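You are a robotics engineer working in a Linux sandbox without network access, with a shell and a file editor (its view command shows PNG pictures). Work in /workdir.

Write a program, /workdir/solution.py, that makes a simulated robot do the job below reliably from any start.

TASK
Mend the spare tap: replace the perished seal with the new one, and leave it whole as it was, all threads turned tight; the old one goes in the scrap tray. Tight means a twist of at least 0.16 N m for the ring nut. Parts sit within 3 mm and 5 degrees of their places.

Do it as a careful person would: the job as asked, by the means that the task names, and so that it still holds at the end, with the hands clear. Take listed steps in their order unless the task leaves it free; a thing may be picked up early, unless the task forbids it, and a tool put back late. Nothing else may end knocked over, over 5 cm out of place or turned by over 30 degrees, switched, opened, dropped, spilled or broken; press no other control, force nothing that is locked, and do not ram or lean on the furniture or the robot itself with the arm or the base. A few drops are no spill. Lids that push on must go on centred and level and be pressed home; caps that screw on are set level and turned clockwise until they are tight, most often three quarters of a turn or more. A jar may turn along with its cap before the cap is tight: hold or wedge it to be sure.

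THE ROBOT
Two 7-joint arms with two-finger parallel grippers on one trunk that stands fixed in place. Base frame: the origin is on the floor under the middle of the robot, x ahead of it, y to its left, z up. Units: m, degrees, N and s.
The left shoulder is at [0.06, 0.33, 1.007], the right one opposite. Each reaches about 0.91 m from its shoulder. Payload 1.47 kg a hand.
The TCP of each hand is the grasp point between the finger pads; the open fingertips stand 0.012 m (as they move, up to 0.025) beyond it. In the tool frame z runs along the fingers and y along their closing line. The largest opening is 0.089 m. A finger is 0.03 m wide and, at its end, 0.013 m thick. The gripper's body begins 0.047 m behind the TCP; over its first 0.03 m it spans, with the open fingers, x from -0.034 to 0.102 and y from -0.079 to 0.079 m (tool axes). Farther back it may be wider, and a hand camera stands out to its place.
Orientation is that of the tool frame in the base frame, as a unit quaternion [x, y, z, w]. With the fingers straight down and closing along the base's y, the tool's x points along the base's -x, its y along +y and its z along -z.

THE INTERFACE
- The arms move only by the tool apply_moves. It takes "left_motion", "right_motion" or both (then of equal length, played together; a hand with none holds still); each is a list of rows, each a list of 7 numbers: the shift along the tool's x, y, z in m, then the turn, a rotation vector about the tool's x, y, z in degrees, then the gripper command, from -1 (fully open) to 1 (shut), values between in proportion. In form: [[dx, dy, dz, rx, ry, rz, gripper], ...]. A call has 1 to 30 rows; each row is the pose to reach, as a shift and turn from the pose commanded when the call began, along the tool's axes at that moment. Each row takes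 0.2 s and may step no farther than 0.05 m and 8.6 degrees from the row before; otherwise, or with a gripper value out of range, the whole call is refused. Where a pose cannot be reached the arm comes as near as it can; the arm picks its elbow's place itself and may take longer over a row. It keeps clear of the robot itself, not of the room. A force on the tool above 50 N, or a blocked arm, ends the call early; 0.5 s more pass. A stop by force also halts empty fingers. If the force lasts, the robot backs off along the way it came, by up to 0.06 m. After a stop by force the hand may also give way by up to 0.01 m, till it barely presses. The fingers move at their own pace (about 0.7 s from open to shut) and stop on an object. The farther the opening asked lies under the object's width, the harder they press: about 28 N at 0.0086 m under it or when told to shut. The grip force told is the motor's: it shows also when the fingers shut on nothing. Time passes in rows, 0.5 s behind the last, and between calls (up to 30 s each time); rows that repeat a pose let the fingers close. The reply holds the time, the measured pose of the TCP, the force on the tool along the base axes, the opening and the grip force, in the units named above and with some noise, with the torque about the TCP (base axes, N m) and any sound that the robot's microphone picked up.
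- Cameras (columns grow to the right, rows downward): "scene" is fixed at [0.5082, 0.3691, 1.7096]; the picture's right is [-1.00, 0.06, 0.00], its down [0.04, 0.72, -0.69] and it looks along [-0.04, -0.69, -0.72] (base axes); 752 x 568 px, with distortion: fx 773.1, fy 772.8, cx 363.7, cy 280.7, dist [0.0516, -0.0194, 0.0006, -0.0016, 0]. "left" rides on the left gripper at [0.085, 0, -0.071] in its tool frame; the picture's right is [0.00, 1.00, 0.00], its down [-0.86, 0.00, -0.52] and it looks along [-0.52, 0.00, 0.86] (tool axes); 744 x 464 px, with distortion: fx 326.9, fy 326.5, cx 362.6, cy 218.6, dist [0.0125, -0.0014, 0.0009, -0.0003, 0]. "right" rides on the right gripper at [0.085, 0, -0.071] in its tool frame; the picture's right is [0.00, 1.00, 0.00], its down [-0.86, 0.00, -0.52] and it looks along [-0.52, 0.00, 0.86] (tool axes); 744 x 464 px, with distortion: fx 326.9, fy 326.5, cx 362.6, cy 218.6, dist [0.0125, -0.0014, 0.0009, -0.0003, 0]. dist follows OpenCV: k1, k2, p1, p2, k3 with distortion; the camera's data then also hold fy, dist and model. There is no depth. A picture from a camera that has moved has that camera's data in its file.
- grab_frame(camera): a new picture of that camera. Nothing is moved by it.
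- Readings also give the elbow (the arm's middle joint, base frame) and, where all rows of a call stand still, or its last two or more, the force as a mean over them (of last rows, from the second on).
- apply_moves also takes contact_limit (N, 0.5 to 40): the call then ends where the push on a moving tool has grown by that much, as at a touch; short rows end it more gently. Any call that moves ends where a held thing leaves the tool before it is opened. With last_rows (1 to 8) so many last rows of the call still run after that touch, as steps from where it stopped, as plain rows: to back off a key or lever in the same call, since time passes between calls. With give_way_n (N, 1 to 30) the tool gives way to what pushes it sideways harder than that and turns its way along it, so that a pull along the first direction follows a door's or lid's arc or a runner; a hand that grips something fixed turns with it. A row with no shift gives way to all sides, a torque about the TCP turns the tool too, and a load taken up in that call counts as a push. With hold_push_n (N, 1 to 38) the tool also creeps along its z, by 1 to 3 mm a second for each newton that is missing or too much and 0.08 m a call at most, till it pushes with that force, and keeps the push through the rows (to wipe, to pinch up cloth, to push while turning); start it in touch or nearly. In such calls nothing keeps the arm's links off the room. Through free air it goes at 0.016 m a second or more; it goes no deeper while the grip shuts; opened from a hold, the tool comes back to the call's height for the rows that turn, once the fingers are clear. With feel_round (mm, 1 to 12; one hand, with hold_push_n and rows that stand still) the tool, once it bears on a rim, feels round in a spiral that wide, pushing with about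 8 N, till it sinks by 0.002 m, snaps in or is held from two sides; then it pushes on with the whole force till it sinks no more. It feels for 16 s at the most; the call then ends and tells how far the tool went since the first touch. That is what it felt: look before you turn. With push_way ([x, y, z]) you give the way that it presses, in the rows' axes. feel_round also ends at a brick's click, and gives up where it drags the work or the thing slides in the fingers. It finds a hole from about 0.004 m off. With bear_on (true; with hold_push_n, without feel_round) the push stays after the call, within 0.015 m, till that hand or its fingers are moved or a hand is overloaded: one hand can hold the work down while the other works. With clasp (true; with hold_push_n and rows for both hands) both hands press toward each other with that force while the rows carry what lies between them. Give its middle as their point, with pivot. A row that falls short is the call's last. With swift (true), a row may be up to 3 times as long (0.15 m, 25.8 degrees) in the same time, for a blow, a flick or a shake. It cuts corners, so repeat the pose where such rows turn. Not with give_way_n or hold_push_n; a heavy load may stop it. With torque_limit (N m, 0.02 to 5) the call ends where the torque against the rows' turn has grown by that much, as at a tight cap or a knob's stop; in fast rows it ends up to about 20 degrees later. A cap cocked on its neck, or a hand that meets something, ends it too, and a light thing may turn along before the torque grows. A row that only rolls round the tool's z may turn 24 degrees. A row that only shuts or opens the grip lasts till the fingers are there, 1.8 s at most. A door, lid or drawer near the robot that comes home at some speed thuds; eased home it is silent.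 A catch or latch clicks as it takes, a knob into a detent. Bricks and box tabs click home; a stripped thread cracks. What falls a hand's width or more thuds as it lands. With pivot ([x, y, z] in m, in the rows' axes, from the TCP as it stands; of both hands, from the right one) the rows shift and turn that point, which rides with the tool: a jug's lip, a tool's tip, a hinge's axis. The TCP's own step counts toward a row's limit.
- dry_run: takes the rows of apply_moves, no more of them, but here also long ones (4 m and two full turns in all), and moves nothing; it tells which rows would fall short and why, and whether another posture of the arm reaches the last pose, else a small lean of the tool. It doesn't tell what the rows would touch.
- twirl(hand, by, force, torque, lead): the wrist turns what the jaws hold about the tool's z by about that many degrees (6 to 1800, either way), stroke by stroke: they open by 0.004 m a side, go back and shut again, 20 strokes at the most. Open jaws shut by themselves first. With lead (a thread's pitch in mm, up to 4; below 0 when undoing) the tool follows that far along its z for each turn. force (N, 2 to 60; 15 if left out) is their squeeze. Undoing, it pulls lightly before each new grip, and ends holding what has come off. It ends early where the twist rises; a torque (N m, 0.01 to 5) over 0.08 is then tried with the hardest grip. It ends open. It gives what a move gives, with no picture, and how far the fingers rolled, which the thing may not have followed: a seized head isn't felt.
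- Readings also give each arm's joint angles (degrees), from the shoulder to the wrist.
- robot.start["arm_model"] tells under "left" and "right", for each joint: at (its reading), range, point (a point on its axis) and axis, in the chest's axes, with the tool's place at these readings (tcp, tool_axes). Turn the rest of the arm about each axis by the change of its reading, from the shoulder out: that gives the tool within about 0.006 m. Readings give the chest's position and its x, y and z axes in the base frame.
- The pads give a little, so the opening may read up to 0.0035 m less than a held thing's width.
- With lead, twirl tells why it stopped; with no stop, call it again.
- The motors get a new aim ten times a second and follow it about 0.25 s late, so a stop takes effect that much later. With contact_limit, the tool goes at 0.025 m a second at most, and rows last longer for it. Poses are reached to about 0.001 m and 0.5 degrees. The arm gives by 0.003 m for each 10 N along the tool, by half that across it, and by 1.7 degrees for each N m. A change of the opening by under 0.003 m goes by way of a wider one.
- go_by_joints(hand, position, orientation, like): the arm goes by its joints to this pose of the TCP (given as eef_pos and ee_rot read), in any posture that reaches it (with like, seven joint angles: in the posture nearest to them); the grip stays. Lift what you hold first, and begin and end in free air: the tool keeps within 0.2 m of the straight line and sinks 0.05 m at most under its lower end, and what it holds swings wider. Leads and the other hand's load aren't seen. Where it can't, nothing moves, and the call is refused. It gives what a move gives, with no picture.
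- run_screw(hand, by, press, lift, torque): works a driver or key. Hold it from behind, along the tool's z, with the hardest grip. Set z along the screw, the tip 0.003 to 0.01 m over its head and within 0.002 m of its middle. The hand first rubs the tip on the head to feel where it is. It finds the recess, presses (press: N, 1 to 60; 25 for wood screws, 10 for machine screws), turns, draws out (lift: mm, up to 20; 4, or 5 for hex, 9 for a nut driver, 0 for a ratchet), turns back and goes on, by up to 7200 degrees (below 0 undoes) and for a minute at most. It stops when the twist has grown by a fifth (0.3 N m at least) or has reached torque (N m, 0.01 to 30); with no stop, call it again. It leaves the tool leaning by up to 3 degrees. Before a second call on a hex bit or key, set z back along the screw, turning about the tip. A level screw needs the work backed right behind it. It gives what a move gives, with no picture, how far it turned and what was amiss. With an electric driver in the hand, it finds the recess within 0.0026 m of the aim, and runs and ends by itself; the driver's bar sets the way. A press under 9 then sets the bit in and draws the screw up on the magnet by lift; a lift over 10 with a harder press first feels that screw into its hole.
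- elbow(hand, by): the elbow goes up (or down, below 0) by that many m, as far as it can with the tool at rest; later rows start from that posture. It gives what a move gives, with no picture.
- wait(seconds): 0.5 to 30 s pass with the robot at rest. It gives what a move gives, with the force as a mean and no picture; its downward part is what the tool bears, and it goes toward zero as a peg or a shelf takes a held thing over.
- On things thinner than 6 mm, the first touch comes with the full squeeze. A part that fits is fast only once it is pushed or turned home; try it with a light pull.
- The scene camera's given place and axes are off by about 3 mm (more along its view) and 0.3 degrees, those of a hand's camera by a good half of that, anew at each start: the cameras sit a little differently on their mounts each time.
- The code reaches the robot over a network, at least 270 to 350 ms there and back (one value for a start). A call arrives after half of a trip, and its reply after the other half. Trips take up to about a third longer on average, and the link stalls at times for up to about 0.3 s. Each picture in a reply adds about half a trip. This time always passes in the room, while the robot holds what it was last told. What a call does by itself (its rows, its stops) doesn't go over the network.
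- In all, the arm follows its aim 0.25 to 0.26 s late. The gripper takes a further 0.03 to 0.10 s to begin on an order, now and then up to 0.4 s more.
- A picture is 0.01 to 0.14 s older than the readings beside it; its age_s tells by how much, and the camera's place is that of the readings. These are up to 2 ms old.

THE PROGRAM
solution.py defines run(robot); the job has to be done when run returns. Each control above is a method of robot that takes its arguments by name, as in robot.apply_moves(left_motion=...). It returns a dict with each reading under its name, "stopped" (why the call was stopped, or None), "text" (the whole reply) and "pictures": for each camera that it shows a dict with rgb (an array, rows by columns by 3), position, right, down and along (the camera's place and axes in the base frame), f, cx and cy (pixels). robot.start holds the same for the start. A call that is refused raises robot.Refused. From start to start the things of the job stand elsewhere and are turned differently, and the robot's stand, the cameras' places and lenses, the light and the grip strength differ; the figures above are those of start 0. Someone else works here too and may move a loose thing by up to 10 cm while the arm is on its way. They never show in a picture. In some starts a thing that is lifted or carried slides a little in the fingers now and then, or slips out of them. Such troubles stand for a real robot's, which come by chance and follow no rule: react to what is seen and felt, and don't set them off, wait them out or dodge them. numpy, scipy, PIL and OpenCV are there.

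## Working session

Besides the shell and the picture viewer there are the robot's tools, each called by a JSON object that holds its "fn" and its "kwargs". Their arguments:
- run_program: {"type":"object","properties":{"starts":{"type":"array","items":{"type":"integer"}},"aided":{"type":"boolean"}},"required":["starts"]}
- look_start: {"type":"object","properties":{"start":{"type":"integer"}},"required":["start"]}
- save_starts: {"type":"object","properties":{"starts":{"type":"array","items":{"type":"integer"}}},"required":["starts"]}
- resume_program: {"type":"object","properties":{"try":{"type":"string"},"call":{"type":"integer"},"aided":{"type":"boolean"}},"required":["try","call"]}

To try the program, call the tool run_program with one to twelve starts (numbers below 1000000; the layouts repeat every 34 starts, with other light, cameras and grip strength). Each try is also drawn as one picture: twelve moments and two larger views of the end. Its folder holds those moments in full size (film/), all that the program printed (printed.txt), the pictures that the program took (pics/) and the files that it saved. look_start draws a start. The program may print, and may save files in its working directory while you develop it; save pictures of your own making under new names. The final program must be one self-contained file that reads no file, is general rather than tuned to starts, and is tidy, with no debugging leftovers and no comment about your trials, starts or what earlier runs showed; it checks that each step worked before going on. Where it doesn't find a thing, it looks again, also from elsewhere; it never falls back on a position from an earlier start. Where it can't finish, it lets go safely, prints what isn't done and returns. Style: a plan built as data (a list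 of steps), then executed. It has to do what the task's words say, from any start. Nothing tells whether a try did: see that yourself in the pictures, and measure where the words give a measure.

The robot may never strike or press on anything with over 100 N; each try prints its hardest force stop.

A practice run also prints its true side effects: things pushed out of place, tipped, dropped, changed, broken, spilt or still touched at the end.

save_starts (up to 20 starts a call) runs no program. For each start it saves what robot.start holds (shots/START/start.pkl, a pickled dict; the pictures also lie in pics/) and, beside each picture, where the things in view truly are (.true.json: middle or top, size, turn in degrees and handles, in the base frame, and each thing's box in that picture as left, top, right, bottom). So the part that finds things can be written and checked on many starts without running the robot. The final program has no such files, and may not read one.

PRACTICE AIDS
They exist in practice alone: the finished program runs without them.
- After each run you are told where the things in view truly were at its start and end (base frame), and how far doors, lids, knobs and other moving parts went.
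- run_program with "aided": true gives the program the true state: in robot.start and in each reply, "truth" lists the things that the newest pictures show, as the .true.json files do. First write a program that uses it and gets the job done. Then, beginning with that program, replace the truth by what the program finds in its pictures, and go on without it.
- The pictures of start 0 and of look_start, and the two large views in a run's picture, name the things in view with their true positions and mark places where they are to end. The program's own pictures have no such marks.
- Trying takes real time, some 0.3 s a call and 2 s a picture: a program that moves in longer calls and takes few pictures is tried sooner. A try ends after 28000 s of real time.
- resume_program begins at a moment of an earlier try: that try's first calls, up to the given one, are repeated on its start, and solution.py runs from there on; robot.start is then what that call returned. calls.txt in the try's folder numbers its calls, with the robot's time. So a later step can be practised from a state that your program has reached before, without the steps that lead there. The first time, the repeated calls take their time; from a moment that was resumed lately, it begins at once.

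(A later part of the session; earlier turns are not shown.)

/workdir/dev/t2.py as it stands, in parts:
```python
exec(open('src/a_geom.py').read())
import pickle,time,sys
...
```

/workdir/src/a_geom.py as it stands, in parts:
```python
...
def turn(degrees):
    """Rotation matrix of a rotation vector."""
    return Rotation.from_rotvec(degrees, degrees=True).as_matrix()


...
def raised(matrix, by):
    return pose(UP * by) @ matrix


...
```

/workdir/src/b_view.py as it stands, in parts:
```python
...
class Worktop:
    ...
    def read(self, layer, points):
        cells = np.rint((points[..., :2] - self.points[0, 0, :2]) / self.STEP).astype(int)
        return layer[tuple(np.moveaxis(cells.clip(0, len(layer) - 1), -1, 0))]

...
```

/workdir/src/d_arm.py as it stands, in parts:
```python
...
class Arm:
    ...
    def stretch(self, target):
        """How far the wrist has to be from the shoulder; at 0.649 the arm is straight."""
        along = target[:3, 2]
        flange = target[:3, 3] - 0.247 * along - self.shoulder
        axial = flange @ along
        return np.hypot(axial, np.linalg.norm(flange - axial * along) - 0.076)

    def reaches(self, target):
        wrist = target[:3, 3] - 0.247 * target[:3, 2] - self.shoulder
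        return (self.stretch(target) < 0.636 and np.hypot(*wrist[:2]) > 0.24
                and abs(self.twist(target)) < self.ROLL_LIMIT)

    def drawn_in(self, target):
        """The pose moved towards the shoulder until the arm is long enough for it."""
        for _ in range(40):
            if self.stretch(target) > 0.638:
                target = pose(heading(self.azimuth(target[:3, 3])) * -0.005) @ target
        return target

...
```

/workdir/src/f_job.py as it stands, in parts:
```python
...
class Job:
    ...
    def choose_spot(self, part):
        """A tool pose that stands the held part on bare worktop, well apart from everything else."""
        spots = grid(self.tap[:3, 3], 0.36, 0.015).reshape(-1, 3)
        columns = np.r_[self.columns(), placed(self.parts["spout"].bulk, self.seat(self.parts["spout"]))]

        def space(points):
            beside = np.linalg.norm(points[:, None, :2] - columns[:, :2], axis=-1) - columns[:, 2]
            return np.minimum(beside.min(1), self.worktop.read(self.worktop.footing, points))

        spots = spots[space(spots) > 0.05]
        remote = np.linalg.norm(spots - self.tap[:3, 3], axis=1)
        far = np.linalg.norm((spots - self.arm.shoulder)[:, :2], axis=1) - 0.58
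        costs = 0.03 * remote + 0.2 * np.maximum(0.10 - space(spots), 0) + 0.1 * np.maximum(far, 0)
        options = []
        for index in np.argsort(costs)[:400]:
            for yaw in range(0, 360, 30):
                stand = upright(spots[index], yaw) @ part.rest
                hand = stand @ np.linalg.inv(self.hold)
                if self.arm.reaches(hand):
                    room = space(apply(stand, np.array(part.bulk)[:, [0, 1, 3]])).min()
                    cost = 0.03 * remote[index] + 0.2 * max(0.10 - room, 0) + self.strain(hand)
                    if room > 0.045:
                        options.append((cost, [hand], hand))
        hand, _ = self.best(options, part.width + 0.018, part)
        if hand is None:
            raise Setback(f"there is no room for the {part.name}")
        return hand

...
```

```bash
cat /tmp/bash_jobs.1000/08f76d3daec7/stdout | sed "s/('put_on', \['slip ring'\])//; s/('spo', 'g', 7, [0-9]*)//" | cut -c1-140
```

```text
0 rows 991 far 0 worst 2  t 13.8 []
1 rows 1053 far 0 worst 1  t 16.6 []
2 rows 1131 far 0 worst 1  t 26.6 []
3 rows 1041 far 0 worst 2  t 24.8 []
4 rows 1039 far 0 worst 2  t 23.7 []
5 rows 1104 far 13 worst 1  t 23.4 []
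6 rows 1028 far 2 worst 2  t 21.0 []
7 rows 1028 far 19 worst 2  t 19.4 []
  FAIL ('put_on', ['spout']) Setback('the spout is out of reach')
8 rows 612 far 8 worst 5 ('scrap', ['old seal']) t 17.0 []
9 rows 1094 far 0 worst 1  t 23.5 []
10 rows 1071 far 1 worst 1  t 18.3 [('spo', 'g', 11, 12), ('spo', 'g', 14, 30)]
11 rows 1046 far 0 worst 2  t 20.5 []
12 rows 1100 far 0 worst 1  t 14.8 [('spo', 'g', 11, 12), ('spo', 'g', 14, 71)]
13 rows 999 far 0 worst 2  t 15.3 []
14 rows 1033 far 0 worst 2  t 22.9 []
15 rows 1040 far 0 worst 2  t 26.2 []
16 rows 1020 far 0 worst 2  t 26.9 []
17 rows 1040 far 0 worst 2  t 24.5 []
18 rows 1002 far 10 worst 1  t 23.8 []
19 rows 1091 far 0 worst 1  t 15.0 []
20 rows 1136 far 0 worst 1  t 19.2 [('new', 'g', 0, 5), ]
21 rows 1064 far 0 worst 1  t 18.1 []
22 rows 1090 far 0 worst 1  t 17.5 []
23 rows 1042 far 0 worst 2  t 14.3 []
24 rows 1021 far 0 worst 1  t 12.4 []
25 rows 1012 far 0 worst 1  t 14.1 []
26 rows 985 far 0 worst 1  t 13.5 []
  FAIL ('put_on', ['spout']) Setback('the spout is out of reach')
27 rows 641 far 10 worst 5 ('scrap', ['old seal']) t 13.2 []
28 rows 1048 far 0 worst 2  t 23.9 []
29 rows 1051 far 0 worst 1  t 20.5 []
30 rows 1082 far 0 worst 1  t 21.3 [('new', 'g', 55, 6), ]
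31 rows 995 far 0 worst 1  t 25.1 []
32 rows 1057 far 0 worst 1  t 21.8 []
33 rows 1118 far 0 worst 1  t 22.8 []
```

View /tmp/m.png

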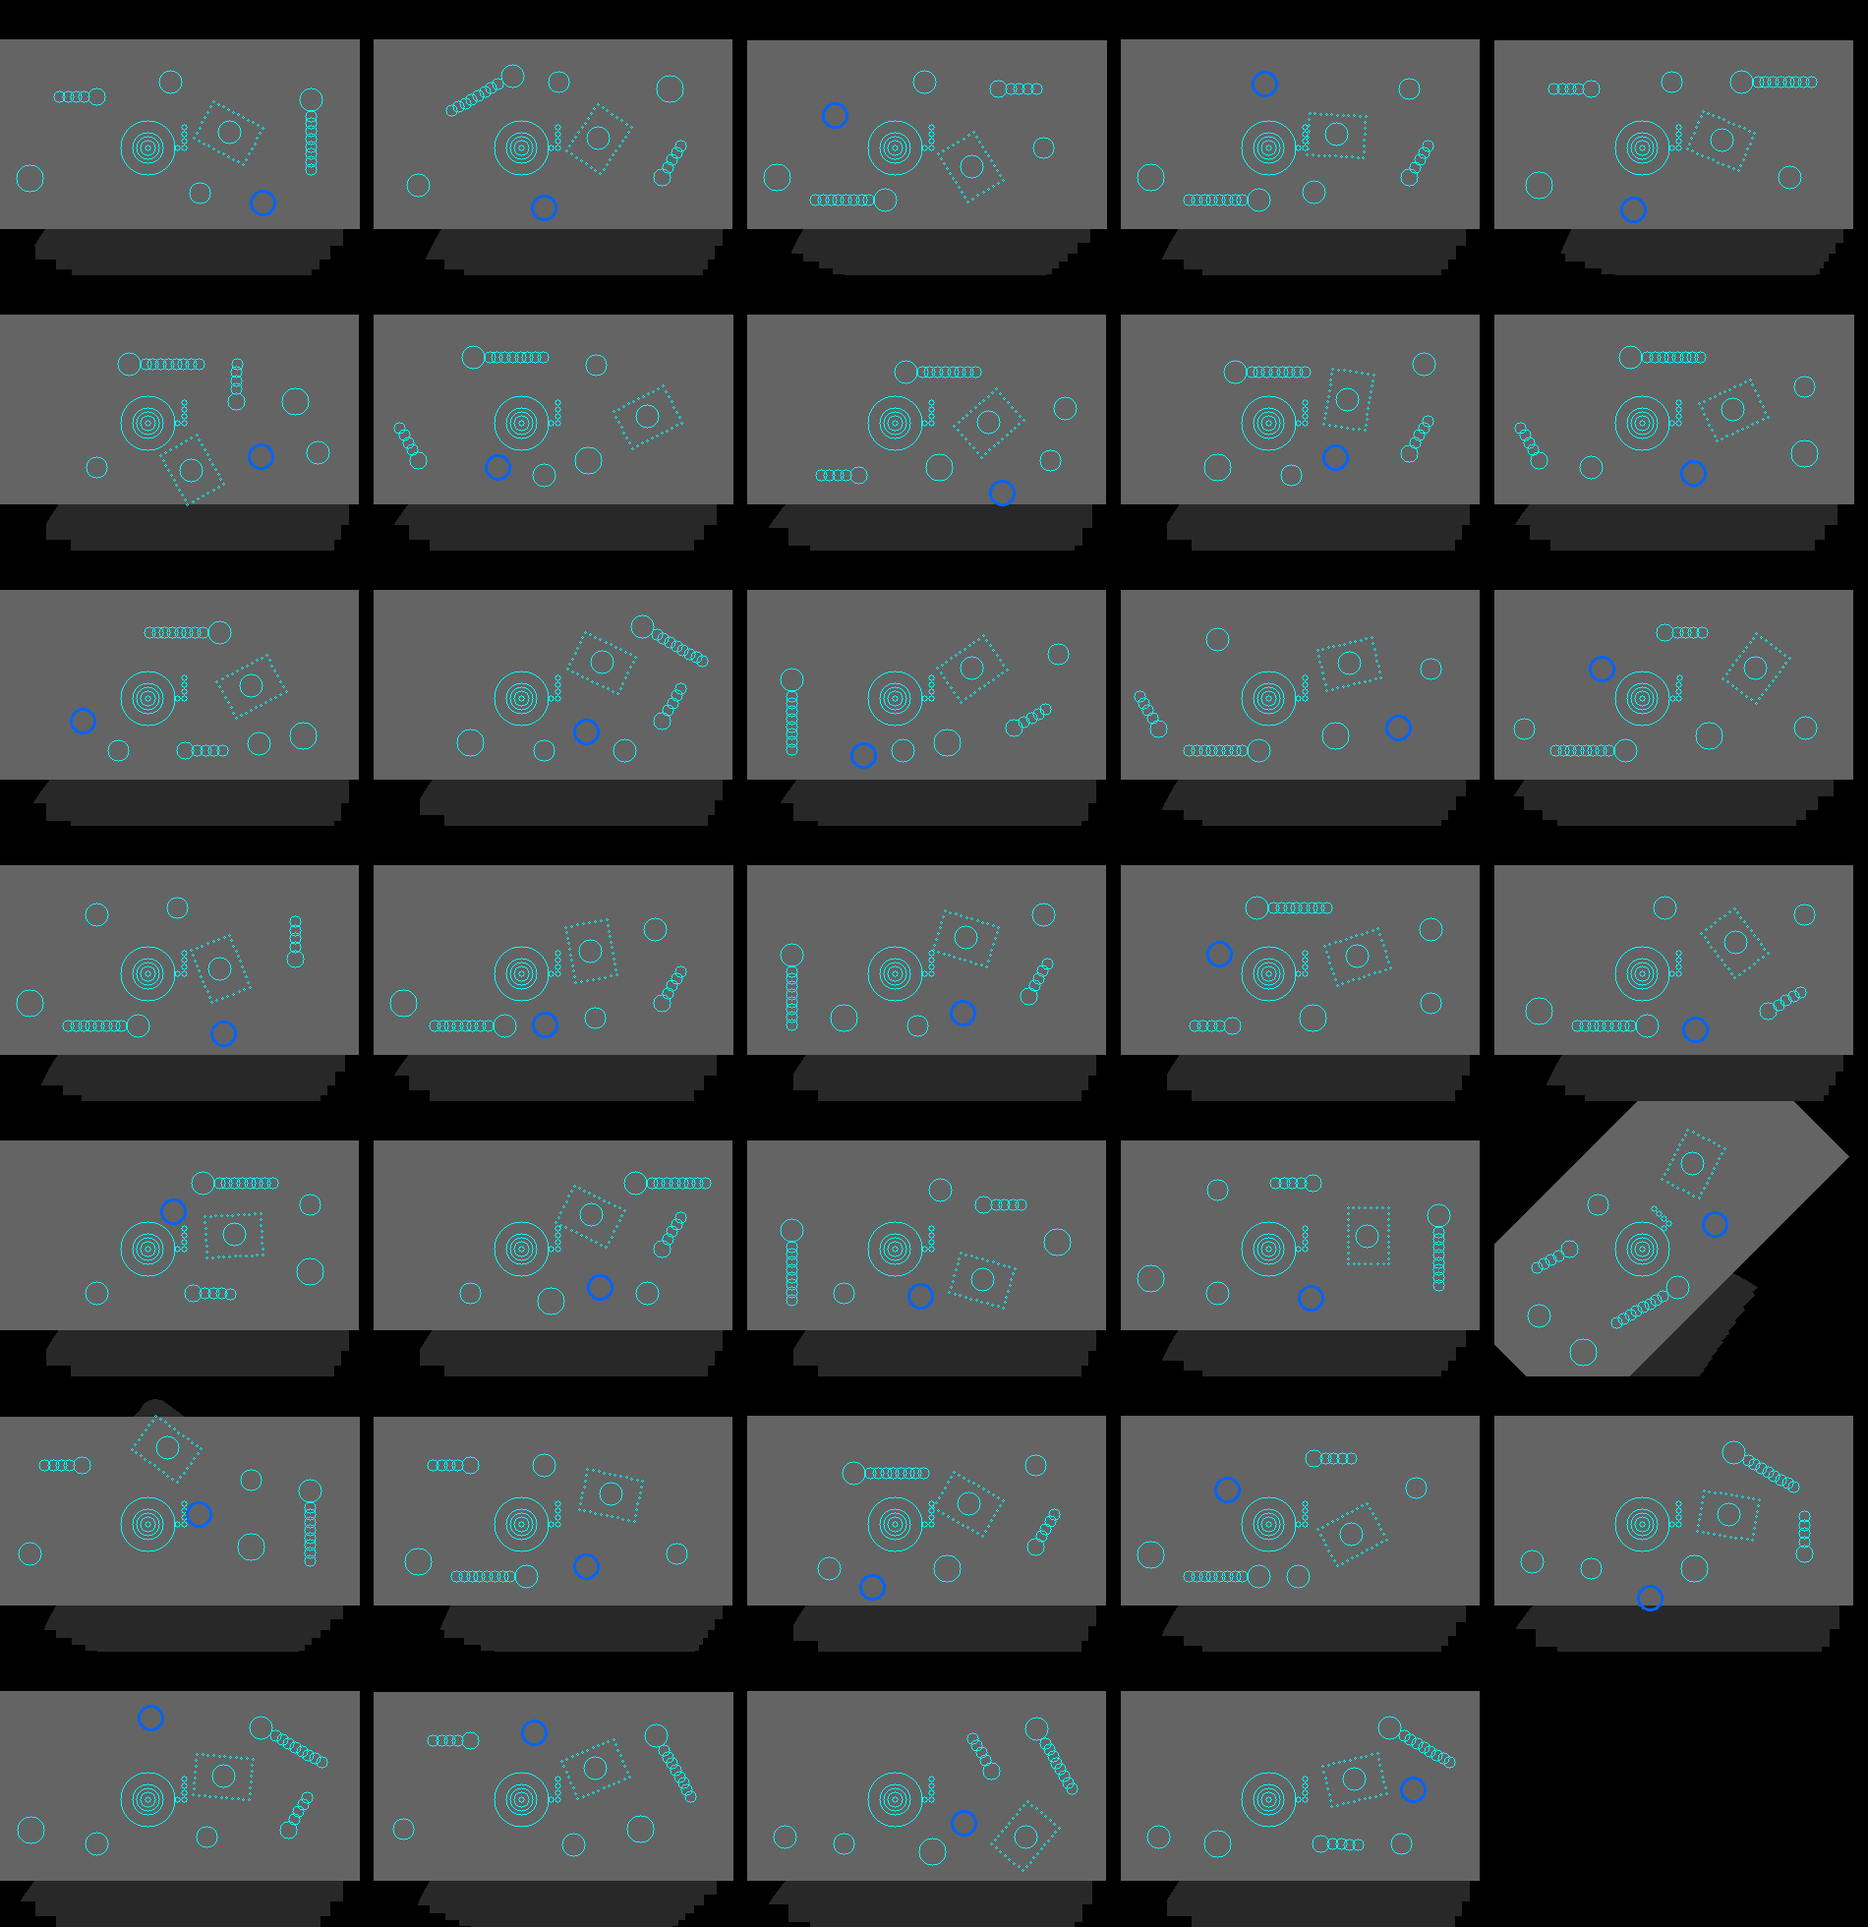

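```bash
cd /workdir && python3 - <<'E'
s=open('src/d_arm.py').read()
s=s.replace("return (self.stretch(target) < 0.636 and","return (self.stretch(target) < 0.64 and").replace("if self.stretch(target) > 0.638:","if self.stretch(target) > 0.64:")
open('src/d_arm.py','w').write(s)
s=open('src/f_job.py').read()
s=s.replace('''                    if room > 0.045:
                        options.append((cost, [hand], hand))''','''                    if room > 0.045 and self.arm.stretch(raised(hand, 0.13)) < 0.64:
                        options.append((cost, [hand], hand))''')
open('src/f_job.py','w').write(s)
s=open('src/a_geom.py').read()
s=s.replace("return Rotation.from_rotvec(degrees, degrees=True).as_matrix()","return cv2.Rodrigues(np.radians(degrees, dtype=float))[0]")
open('src/a_geom.py','w').write(s)
E
python3 dev/mock.py 8 27 10 12 7| cut -c1-200; ./build.sh dev/hooks.py dev/stubs.py
```

```text
  FAIL ('put_on', ['spout']) Setback('the spout is out of reach')
8 rows 612 far 3 worst 5 ('scrap', ['old seal']) t 14.3 []
27 rows 1070 far 0 worst 1 ('put_on', ['slip ring']) t 20.9 [('spo', 'g', 7, 38)]
10 rows 1072 far 0 worst 1 ('put_on', ['slip ring']) t 17.7 [('spo', 'g', 11, 12), ('spo', 'g', 14, 30)]
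12 rows 1088 far 0 worst 1 ('put_on', ['slip ring']) t 18.8 [('spo', 'g', 11, 12), ('spo', 'g', 14, 71)]
7 rows 1000 far 0 worst 2 ('put_on', ['slip ring']) t 19.7 [('spo', 'g', 7, 42)]
888 solution.py
```

{"fn": "run_program", "kwargs": {"starts": [35,44,58], "aided": true}}

```text
start 35: the program crashed; ended at 265 s after 114 calls; force stops 0; side effects: none; picture: runs/014_start35/film.png
truly, at the start (base frame, m): new seal middle [0.368, -0.105, 0.904], turned -77.0 degrees; swivel spout middle [0.49, 0.004, 1.0], turned -90.0 degrees; slip ring middle [0.49, -0.059, 1.014], turned -90.0 degrees; tap shroud middle [0.49, -0.06, 1.036], turned -90.0 degrees; tap handle middle [0.456, -0.06, 1.07], turned -90.0 degrees; perished seal middle [0.49, -0.06, 0.964], turned -90.0 degrees; scrap top [0.509, -0.217, 0.904], turned 146.0 degrees
truly, at the end (base frame, m): new seal middle [0.368, -0.105, 0.904], turned -77.0 degrees; swivel spout middle [0.49, 0.004, 1.0], turned -90.0 degrees; slip ring middle [0.582, -0.405, 0.904], turned -143.0 degrees; tap shroud middle [0.64, -0.316, 0.915], turned -149.0 degrees; tap handle middle [0.657, -0.075, 0.917], turned 150.0 degrees; perished seal middle [0.49, -0.06, 0.964], turned -90.0 degrees; scrap top [0.509, -0.217, 0.904], turned 146.0 degrees; scrap tray middle [0.509, -0.217, 0.911], turned 146.0 degrees; teapot lid middle [0.802, -0.353, 1.029], turned -60.0 degrees; teapot middle [0.8, -0.35, 0.959], turned -60.0 degrees; kettle switch middle [0.743, -0.137, 0.938], turned to 0.0 degrees (shut 0.0, open 14.0); kettle middle [0.84, -0.113, 1.014], turned -90.0 degrees; kettle base middle [0.84, -0.082, 0.911], turned -90.0 degrees
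truly, parts that move: kettle switch turns from 0 (shut) to 14 (open) degrees: 0 at the start, 0 to 0 on the way, 0 at the end; kitchen scale tare button slides from 0 (shut) to 2 (open) mm: -0 at the start, -0 to -0 on the way, -0 at the end; middle cupboard drawer slides from 0 (shut) to 473 (open) mm: 0 at the start, 0 to 0 on the way, 0 at the end; left pan cupboard door turns from 0 (shut) to 108 (open) degrees: 0 at the start, 0 to 0 on the way, 0 at the end
take_off ['slip ring'] the arm fell short
Traceback (most recent call last):
  File "solution.py", line 808, in run
    step(job, *(job.parts[name] for name in names))
    ~~~~^^^^^^^^^^^^^^^^^^^^^^^^^^^^^^^^^^^^^^^^^^^
  File "solution.py", line 684, in take_off
    self.set_down(self.choose_spot(part))
    ~~~~~~~~~~~~~^^^^^^^^^^^^^^^^^^^^^^^^
  File "solution.py", line 640, in set_down
    self.travel(self.over(hand))
    ~~~~~~~~~~~^^^^^^^^^^^^^^^^^
  File "solution.py", line 547, in travel
    self.arm.move(*way[1:], target, pace=0.04)
    ~~~~~~~~~~~~~^^^^^^^^^^^^^^^^^^^^^^^^^^^^^
  File "solution.py", line 461, in move
    if self.send(rows, **options):
       ~~~~~~~~~^^^^^^^^^^^^^^^^^
  File "solution.py", line 441, in send
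    raise Setback(stopped or "the arm fell short")
<run_path>.Setback: the arm fell short

During handling of the above exception, another exception occurred:

Traceback (most recent call last):
  File "solution.py", line 844, in run
    def run(robot): _run(Proxy(robot))
                    ~~~~^^^^^^^^^^^^^^
  File "solution.py", line 812, in run
    job.recover()
    ~~~~~~~~~~~^^
  File "solution.py", line 777, in recover
    self.release()
    ~~~~~~~~~~~~^^
  File "solution.py", line 636, in release
    self.arm.move(self.over(self.arm.aim), pace=0.02)
    ~~~~~~~~~~~~~^^^^^^^^^^^^^^^^^^^^^^^^^^^^^^^^^^^^
  File "solution.py", line 461, in move
    if self.send(rows, **options):
       ~~~~~~~~~^^^^^^^^^^^^^^^^^
  File "solution.py", line 441, in send
    raise Setback(stopped or "the arm fell short")
<run_path>.Setback: stopped in row 3 (right hand): the arm was blocked (forearm on something outside); the commanded pose is now the measured one

start 44: the program ran to its end; ended at 108 s after 48 calls; force stops 0; side effects: none; picture: runs/014_start44/film.png
truly, at the start (base frame, m): new seal middle [0.545, 0.072, 0.904], turned -40.0 degrees; swivel spout middle [0.59, 0.004, 1.0], turned -90.0 degrees; slip ring middle [0.59, -0.059, 1.014], turned -90.0 degrees; tap shroud middle [0.59, -0.06, 1.036], turned -90.0 degrees; tap handle middle [0.556, -0.06, 1.07], turned -90.0 degrees; perished seal middle [0.59, -0.06, 0.964], turned -90.0 degrees; scrap top [0.615, -0.27, 0.904], turned -62.0 degrees
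truly, at the end (base frame, m): new seal middle [0.545, 0.072, 0.904], turned -40.0 degrees; swivel spout middle [0.59, 0.004, 1.0], turned -90.0 degrees; slip ring middle [0.59, -0.059, 1.014], turned -90.0 degrees; ring nut middle [0.59, -0.06, 1.026], turned -90.0 degrees; tap shroud middle [0.681, -0.452, 0.915], turned 175.0 degrees; tap handle middle [0.485, -0.169, 0.917], turned 0.0 degrees; perished seal middle [0.59, -0.06, 0.964], turned -90.0 degrees; scrap top [0.614, -0.269, 0.904], turned -63.0 degrees; scrap tray middle [0.614, -0.269, 0.911], turned -63.0 degrees; teapot middle [0.9, -0.35, 0.959], turned -60.0 degrees; teapot lid middle [0.902, -0.353, 1.029], turned -60.0 degrees; kettle switch middle [0.843, -0.138, 0.938], turned to 0.0 degrees (shut 0.0, open 14.0); kettle middle [0.94, -0.114, 1.014], turned -90.0 degrees; kettle base middle [0.94, -0.082, 0.911], turned -90.0 degrees; kettle lid middle [0.941, -0.086, 1.115], turned to -0.0 degrees (shut 0.0, open 82.0)
truly, parts that move: kettle switch turns from 0 (shut) to 14 (open) degrees: 0 at the start, 0 to 0 on the way, 0 at the end; kettle lid turns from 0 (shut) to 82 (open) degrees: -0 at the start, -0 to -0 on the way, -0 at the end; kitchen scale tare button slides from 0 (shut) to 2 (open) mm: -0 at the start, -0 to -0 on the way, -0 at the end
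take_off ['shroud'] stopped in row 14 (right hand): the arm was blocked (forearm on something outside); the commanded pose is now the measured one
take_off ['shroud'] stopped in row 5 (right hand): the arm was blocked (forearm on something outside); the commanded pose is now the measured one
take_off ['shroud'] stopped in row 3 (right hand): the arm was blocked (forearm on something outside); the commanded pose is now the measured one

start 58: the program ran to its end; ended at 89 s after 40 calls; force stops 0; side effects: none; picture: runs/014_start58/film.png
truly, at the start (base frame, m): new seal middle [0.581, 0.156, 0.904], turned 8.0 degrees; swivel spout middle [0.485, 0.349, 1.0], turned -45.0 degrees; slip ring middle [0.53, 0.305, 1.014], turned -45.0 degrees; tap shroud middle [0.53, 0.304, 1.036], turned -45.0 degrees; tap handle middle [0.506, 0.28, 1.07], turned -45.0 degrees; perished seal middle [0.53, 0.304, 0.964], turned -45.0 degrees; scrap top [0.704, 0.201, 0.904], turned -27.0 degrees
truly, at the end (base frame, m): swivel spout middle [0.485, 0.349, 1.0], turned -45.0 degrees; slip ring middle [0.53, 0.305, 1.014], turned -45.0 degrees; tap shroud middle [0.53, 0.304, 1.036], turned -45.0 degrees; tap handle middle [0.719, 0.39, 0.915], turned -12.0 degrees; perished seal middle [0.53, 0.304, 0.964], turned -45.0 degrees; scrap top [0.704, 0.201, 0.904], turned -27.0 degrees; kettle switch middle [0.765, 0.43, 0.929], turned to 14.0 degrees (shut 0.0, open 14.0); kettle middle [0.816, 0.514, 1.014], turned -45.0 degrees; kettle base middle [0.793, 0.536, 0.911], turned -45.0 degrees; kettle lid middle [0.796, 0.534, 1.115], turned to -0.0 degrees (shut 0.0, open 82.0); scrap tray middle [0.704, 0.201, 0.911], turned -27.0 degrees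; teapot middle [0.955, 0.318, 0.959], turned -15.0 degrees; teapot lid middle [0.958, 0.317, 1.029], turned -15.0 degrees; kitchen scale tare button middle [0.572, 0.622, 0.919], slid to -0.0 (shut 0.0, open 0.002); kitchen scale middle [0.594, 0.721, 0.909], turned -45.0 degrees
truly, parts that move: kettle switch turns from 0 (shut) to 14 (open) degrees: 0 at the start, 0 to 14 on the way, 14 at the end; kettle lid turns from 0 (shut) to 82 (open) degrees: -0 at the start, -0 to -0 on the way, -0 at the end; kitchen scale tare button slides from 0 (shut) to 2 (open) mm: -0 at the start, -0 to -0 on the way, -0 at the end
take_off ['handle'] stopped in row 13 (left hand): the held thing left the tool; the commanded pose is now the measured one
take_off ['handle'] something is in the way of the handle
take_off ['handle'] something is in the way of the handle
```

```bash
cd /workdir && sed -n '20,50p' runs/014_start58/log.txt | cut -c1-190; echo; tail -22 runs/014_start44/log.txt | cut -c1-150; echo; grep -n "pic\|STEP" -v runs/014_start35/log.txt | sed -n '38,200p' | cut -c1-150 | awk 'NR<14 || NR>48'
```

```text
16 [43] 20  [0.5183 0.3048 1.1135] y-1 l0 F [-0.3, 0.3, -1.0] T 0.0 op 0.0559 q [-30  96   4]
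17 [48] 20  [0.5297 0.3038 1.1138] y-135 l0 F [-0.09, -0.26, -0.35] T 0.0 op 0.0559 q [ -30   94 -132]
18 pic left ['locate', 'handle']
19 [49] 1  [0.5297 0.3038 1.1138] y-135 l0 F [-0.2, -0.1, 0.6] T 0.01 op 0.0559 q [ -30   94 -132]
20 [52] 11 c [0.5297 0.3033 1.0798] y-135 l0 F [-0.15, -0.11, -0.17] T -0.01 op 0.0559 q [ -29  100 -131]
21 [54] 1  [0.5297 0.3034 1.08  ] y-135 l0 F [-0.12, 0.23, 0.0] T 0.02 op 0.0381 q [ -29  100 -131]
22 [56] 8 c [0.5302 0.304  1.1033] y-135 l0 F [-0.11, -0.1, -0.64] T -0.02 op 0.0381 q [ -29   96 -131] heard: pop
23 pic left ['held', 'handle']
  in hand off [-1.6744  0.1723  0.3121] tilt 0 1
24 [62] 18  [0.573  0.4122 1.049 ] y-61 l0 F [-0.7, 0.7, -1.3] T -0.02 op 0.0 q [-41  93 -75] heard: thud stopped in row 13 (left hand): the held thing left the tool; the commanded pose is n
25 [64] 1  [0.5728 0.4119 1.0496] y-61 l0 F [-0.07, 0.0, -0.14] T -0.01 op 0.0517 q [-41  93 -75]
26 [65] 4  [0.572  0.4114 1.0826] y-61 l0 F [-0.1, -0.04, -0.15] T -0.01 op 0.0517 q [-41  88 -75]
STEP take_off ['handle']
27 [67] 4  [0.5734 0.4123 1.0827] y-61 l0 F [-0.13, 0.04, -0.08] T 0.01 op 0.0556 q [-41  87 -75]
28 pic left ['locate', 'handle']
  RELOCATED handle [0.7261 0.4233 0.898 ] from [0.5726 0.4124 1.022 ] 90
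29 [72] 14  [0.7271 0.4248 1.001 ] y-122 l20 F [0.06, 0.03, -0.09] T 0.03 op 0.0556 q [ -31   73 -129]
30 pic left ['locate', 'handle']
31 [73] 1  [0.7264 0.4254 0.9738] y-122 l20 F [0.7, 0.8, -0.4] T -0.01 op 0.0556 q [ -31   77 -128]
32 [76] 14 c [0.7276 0.4246 0.948 ] y-122 l20 F [-1.2, 0.1, 1.5] T -0.05 op 0.0556 q [ -30   80 -127] heard: click stopped in row 10 (left hand): the force on the tool changed by as much as 
33 [77] 1  [0.7272 0.4239 0.9479] y-122 l20 F [-0.22, -0.23, 0.03] T 0.04 op 0.0755 q [ -30   80 -127]
34 [79] 4  [0.7277 0.4243 1.0018] y-122 l20 F [-0.02, 0.08, 0.17] T -0.04 op 0.0755 q [ -29   73 -128]
STEP take_off ['handle']
35 [81] 4  [0.727  0.4247 1.0004] y-122 l20 F [-0.3, 0.23, -0.26] T 0.01 op 0.0556 q [ -29   74 -129]
36 pic left ['locate', 'handle']
37 [82] 1  [0.7257 0.4241 0.9736] y-122 l20 F [0.1, -0.4, 0.2] T 0.02 op 0.0556 q [ -29   78 -128]
38 [85] 14 c [0.7264 0.4243 0.9476] y-122 l20 F [-0.5, 0.7, 1.7] T -0.04 op 0.0556 q [ -28   80 -127] stopped in row 10 (left hand): the force on the tool changed by as much as was asked; th
39 [87] 1  [0.7265 0.4243 0.9476] y-122 l20 F [-0.26, 0.04, 0.46] T 0.02 op 0.0756 q [ -28   80 -127]
40 [89] 4  [0.7269 0.4246 1.001 ] y-122 l20 F [0.22, -0.25, -0.09] T 0.02 op 0.0756 q [ -28   74 -128]

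31 [74] 19  [ 0.5897 -0.0598  1.0946] y30 l0 F [-0.16, -0.11, 0.03] T -0.04 op 0.0743 q [36 58  6]
32 pic right ['locate', 'shroud']
33 [76] 1  [ 0.5896 -0.0596  1.091 ] y30 l0 F [-0.2, 0.4, -1.0] T -0.03 op 0.0743 q [36 59  6]
34 [80] 14 c [ 0.59   -0.059   1.0455] y30 l0 F [0.27, 0.18, 0.12] T -0.02 op 0.0743 q [38 70  7]
35 [81] 1  [ 0.5895 -0.0595  1.0458] y30 l0 F [0.3, -0.24, -0.01] T 0.01 op 0.0555 q [38 71  7] heard: pop
36 [85] 16 c [ 0.5899 -0.0601  1.102 ] y30 l0 F [-0.2, -0.16, -0.33] T -0.04 op 0.0555 q [37 56  6]
37 pic right ['held', 'shroud']
  in hand off [ 0.0364 -0.0095 -0.5507] tilt 0 0
38 [91] 18  [ 0.6279 -0.3512  1.0037] y5 l0 F [1.0, 0.4, 0.1] T 0.0 op 0.0555 q [28 87 -2] the right forearm leant on something, up to 30 N stopped in
39 [92] 1  [ 0.6277 -0.3512  1.0035] y5 l0 F [0.23, 0.3, 0.11] T -0.02 op 0.0704 q [28 87 -2] the right forearm leant on something, up to 12 N
40 [94] 4  [ 0.628  -0.3514  1.0359] y5 l0 F [-0.18, 0.1, 0.4] T 0.01 op 0.0704 q [28 82 -2] the right forearm leant on something, up to 13 N
STEP take_off ['shroud']
41 [96] 5  [ 0.6279 -0.3521  1.0354] y-10 l0 F [0.19, 0.06, -0.26] T 0.02 op 0.0743 q [25 82 13]
42 pic right ['locate', 'shroud']
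  RELOCATED shroud [ 0.681  -0.452   0.8995] from [ 0.6278 -0.3516  0.9775] 180
43 [100] 17  [ 0.6364 -0.3463  1.0032] y6 l1 F [-0.9, 0.1, 0.0] T 0.0 op 0.0743 q [26 86 -1] the right forearm leant on something, up to 74 N hardest 
44 [101] 1  [ 0.6363 -0.346   1.0031] y6 l1 F [0.39, -0.07, 0.06] T 0.0 op 0.0887 q [26 86 -1] hardest press of base, trunk or arm so far: 73 N
45 [102] 3  [ 0.6363 -0.3461  1.0031] y6 l1 F [-0.01, -0.05, -0.19] T 0.02 op 0.0887 q [26 86 -1] hardest press of base, trunk or arm so far: 73 N
STEP take_off ['shroud']
46 [105] 14  [ 0.6441 -0.3528  1.0054] y19 l2 F [0.5, -1.7, -0.3] T -0.03 op 0.074 q [ 20  85 -16] the right forearm leant on something, up to 55 N ha
47 [106] 1  [ 0.6441 -0.3525  1.0054] y19 l2 F [0.02, -0.21, 0.11] T 0.01 op 0.0888 q [ 20  85 -16] hardest press of base, trunk or arm so far: 73 N
48 [108] 3  [ 0.6441 -0.3525  1.0054] y19 l2 F [-0.14, 0.01, -0.1] T -0.01 op 0.0888 q [ 20  85 -16] hardest press of base, trunk or arm so far: 73 N

57:47 [108] 14 c [ 0.4905 -0.0604  1.0442] y30 l0 F [0.13, -0.01, -0.01] T -0.01 op 0.0645 q [18 98  4]
58:48 [110] 1  [ 0.4904 -0.0599  1.0446] y30 l0 F [0.71, 1.69, 0.11] T 0.26 op 0.0453 q [18 98  3]
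59:49 [112] 5 c [ 0.4904 -0.0599  1.0446] y30 l0 F [0.5, 1.0, 0.9] T 0.06 op 0.0453 q [18 97  3] stopped in row 3 (right hand): the force on the tool 
60:50 [113] 1  [ 0.4904 -0.0599  1.0446] y30 l0 F [1.3, 1.9, -0.3] T 0.26 op 0.0453 q [18 97  3]
61:51 [117] 13  [ 0.4901 -0.0601  1.0447] y50 l0 F [0.41, 3.09, 0.15] T -0.19 op 0.0448 q [ 19  98 -16]
62:52 [120] 9  [ 0.4903 -0.0601  1.0455] y-158 l0 F [1.13, 2.97, -0.03] T -0.04 op 0.0448 q [  25   97 -168]
63:53 [121] 5 c [ 0.4903 -0.0601  1.0455] y-158 l0 F [-1.4, 1.1, 0.1] T 0.02 op 0.0448 q [  25   97 -168] stopped in row 3 (right hand): the force on 
64:54 [122] 1  [ 0.4903 -0.0601  1.0455] y-158 l0 F [-0.6, 0.6, -0.1] T 0.08 op 0.0448 q [  25   97 -168]
65:55 [124] 1  [ 0.4902 -0.061   1.0443] y-158 l0 F [0.03, 0.04, 0.33] T 0.01 op 0.0578 q [  25   97 -168]
66:56 [128] 17  [ 0.4897 -0.0607  1.0444] y-134 l0 F [-0.36, 0.03, -0.18] T -0.03 op 0.0578 q [ 11  98 167]
67:57 [129] 1  [ 0.4894 -0.0606  1.0444] y-134 l0 F [0.8, -0.8, 0.8] T -0.01 op 0.0578 q [ 11  98 167]
68:58 [131] 1  [ 0.4892 -0.0607  1.0443] y-134 l0 F [-1.7, -0.46, 0.11] T -0.04 op 0.0447 q [ 11  98 167]
69:59 [135] 17  [ 0.4891 -0.0604  1.0457] y-159 l0 F [-2.81, -0.62, -0.39] T -0.03 op 0.0447 q [  25   98 -167]
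105:95 [217] 5 c [ 0.4897 -0.0598  1.0594] y-159 l0 F [-0.15, -0.12, -0.28] T 0.02 op 0.0456 q [  23   95 -167]
106:96 [220] 13 c [ 0.4904 -0.0589  1.1019] y-159 l0 F [0.14, -0.09, -0.63] T 0.01 op 0.0456 q [  23   87 -167]
108:  in hand off [ 0.5038  0.6329 -3.0136] tilt 0 1
109:98 [229] 22  [0.3995 0.1477 1.027 ] y60 l0 F [-0.23, 0.09, -0.49] T 0.01 op 0.0456 q [19 78 -1]
111:  in hand off [-1.2726 -1.8703  0.3323] tilt 0 0
112:100 [231] 5  [0.4013 0.1483 0.9356] y60 l0 F [0.1, 1.0, -1.3] T 0.01 op 0.0456 q [18 90  0]
113:101 [233] 8 c [0.4011 0.1503 0.9235] y60 l0 F [0.9, -0.2, -0.2] T 0.01 op 0.0456 q [18 91  0] stopped in row 6 (right hand): the force on the tool
114:102 [235] 1  [0.4011 0.1503 0.9235] y60 l0 F [0.22, -0.27, 0.08] T 0.01 op 0.0595 q [18 91  0]
115:103 [237] 8  [0.3998 0.1495 1.0269] y60 l0 F [0.19, 0.14, 0.15] T 0.02 op 0.0595 q [19 77 -1]
118:105 [242] 13  [ 0.4915 -0.0603  1.0937] y60 l0 F [0.34, -0.19, 0.13] T 0.01 op 0.0657 q [ 11  88 -27]
120:107 [244] 1  [ 0.4906 -0.0603  1.0795] y60 l0 F [-0.2, 0.0, 0.4] T -0.01 op 0.0657 q [ 11  91 -27]
121:108 [248] 14 c [ 0.4901 -0.0591  1.0345] y60 l0 F [0.13, -0.06, 0.14] T -0.01 op 0.0657 q [ 11  99 -27]
122:109 [250] 1  [ 0.49   -0.0591  1.0347] y60 l0 F [-0.05, 0.16, 0.1] T -0.01 op 0.0471 q [ 11  99 -27]
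123:110 [254] 19 c [ 0.4888 -0.0597  1.0996] y60 l0 F [-0.3, 0.0, 0.24] T 0.01 op 0.0471 q [ 12  88 -27]
125:  in hand off [-0.5481 -0.6169  0.214 ] tilt 1 0
126:112 [262] 18  [ 0.5833 -0.4066  1.0049] y1 l1 F [0.13, -0.24, -0.2] T 0.0 op 0.0471 q [ -9  99 -12] the right forearm leant on something, up to 39
127:113 [263] 1  [ 0.5822 -0.4062  1.0049] y1 l1 F [-0.45, -0.03, 0.15] T -0.01 op 0.0622 q [ -9  99 -11] the right forearm leant on something, up to 
128:114 [264] 3  [ 0.5818 -0.4045  1.0068] y1 l1 F [-0.95, -1.38, 0.05] T 0.01 op 0.0622 q [ -9  98 -11] the right forearm leant on something, up to 5
```

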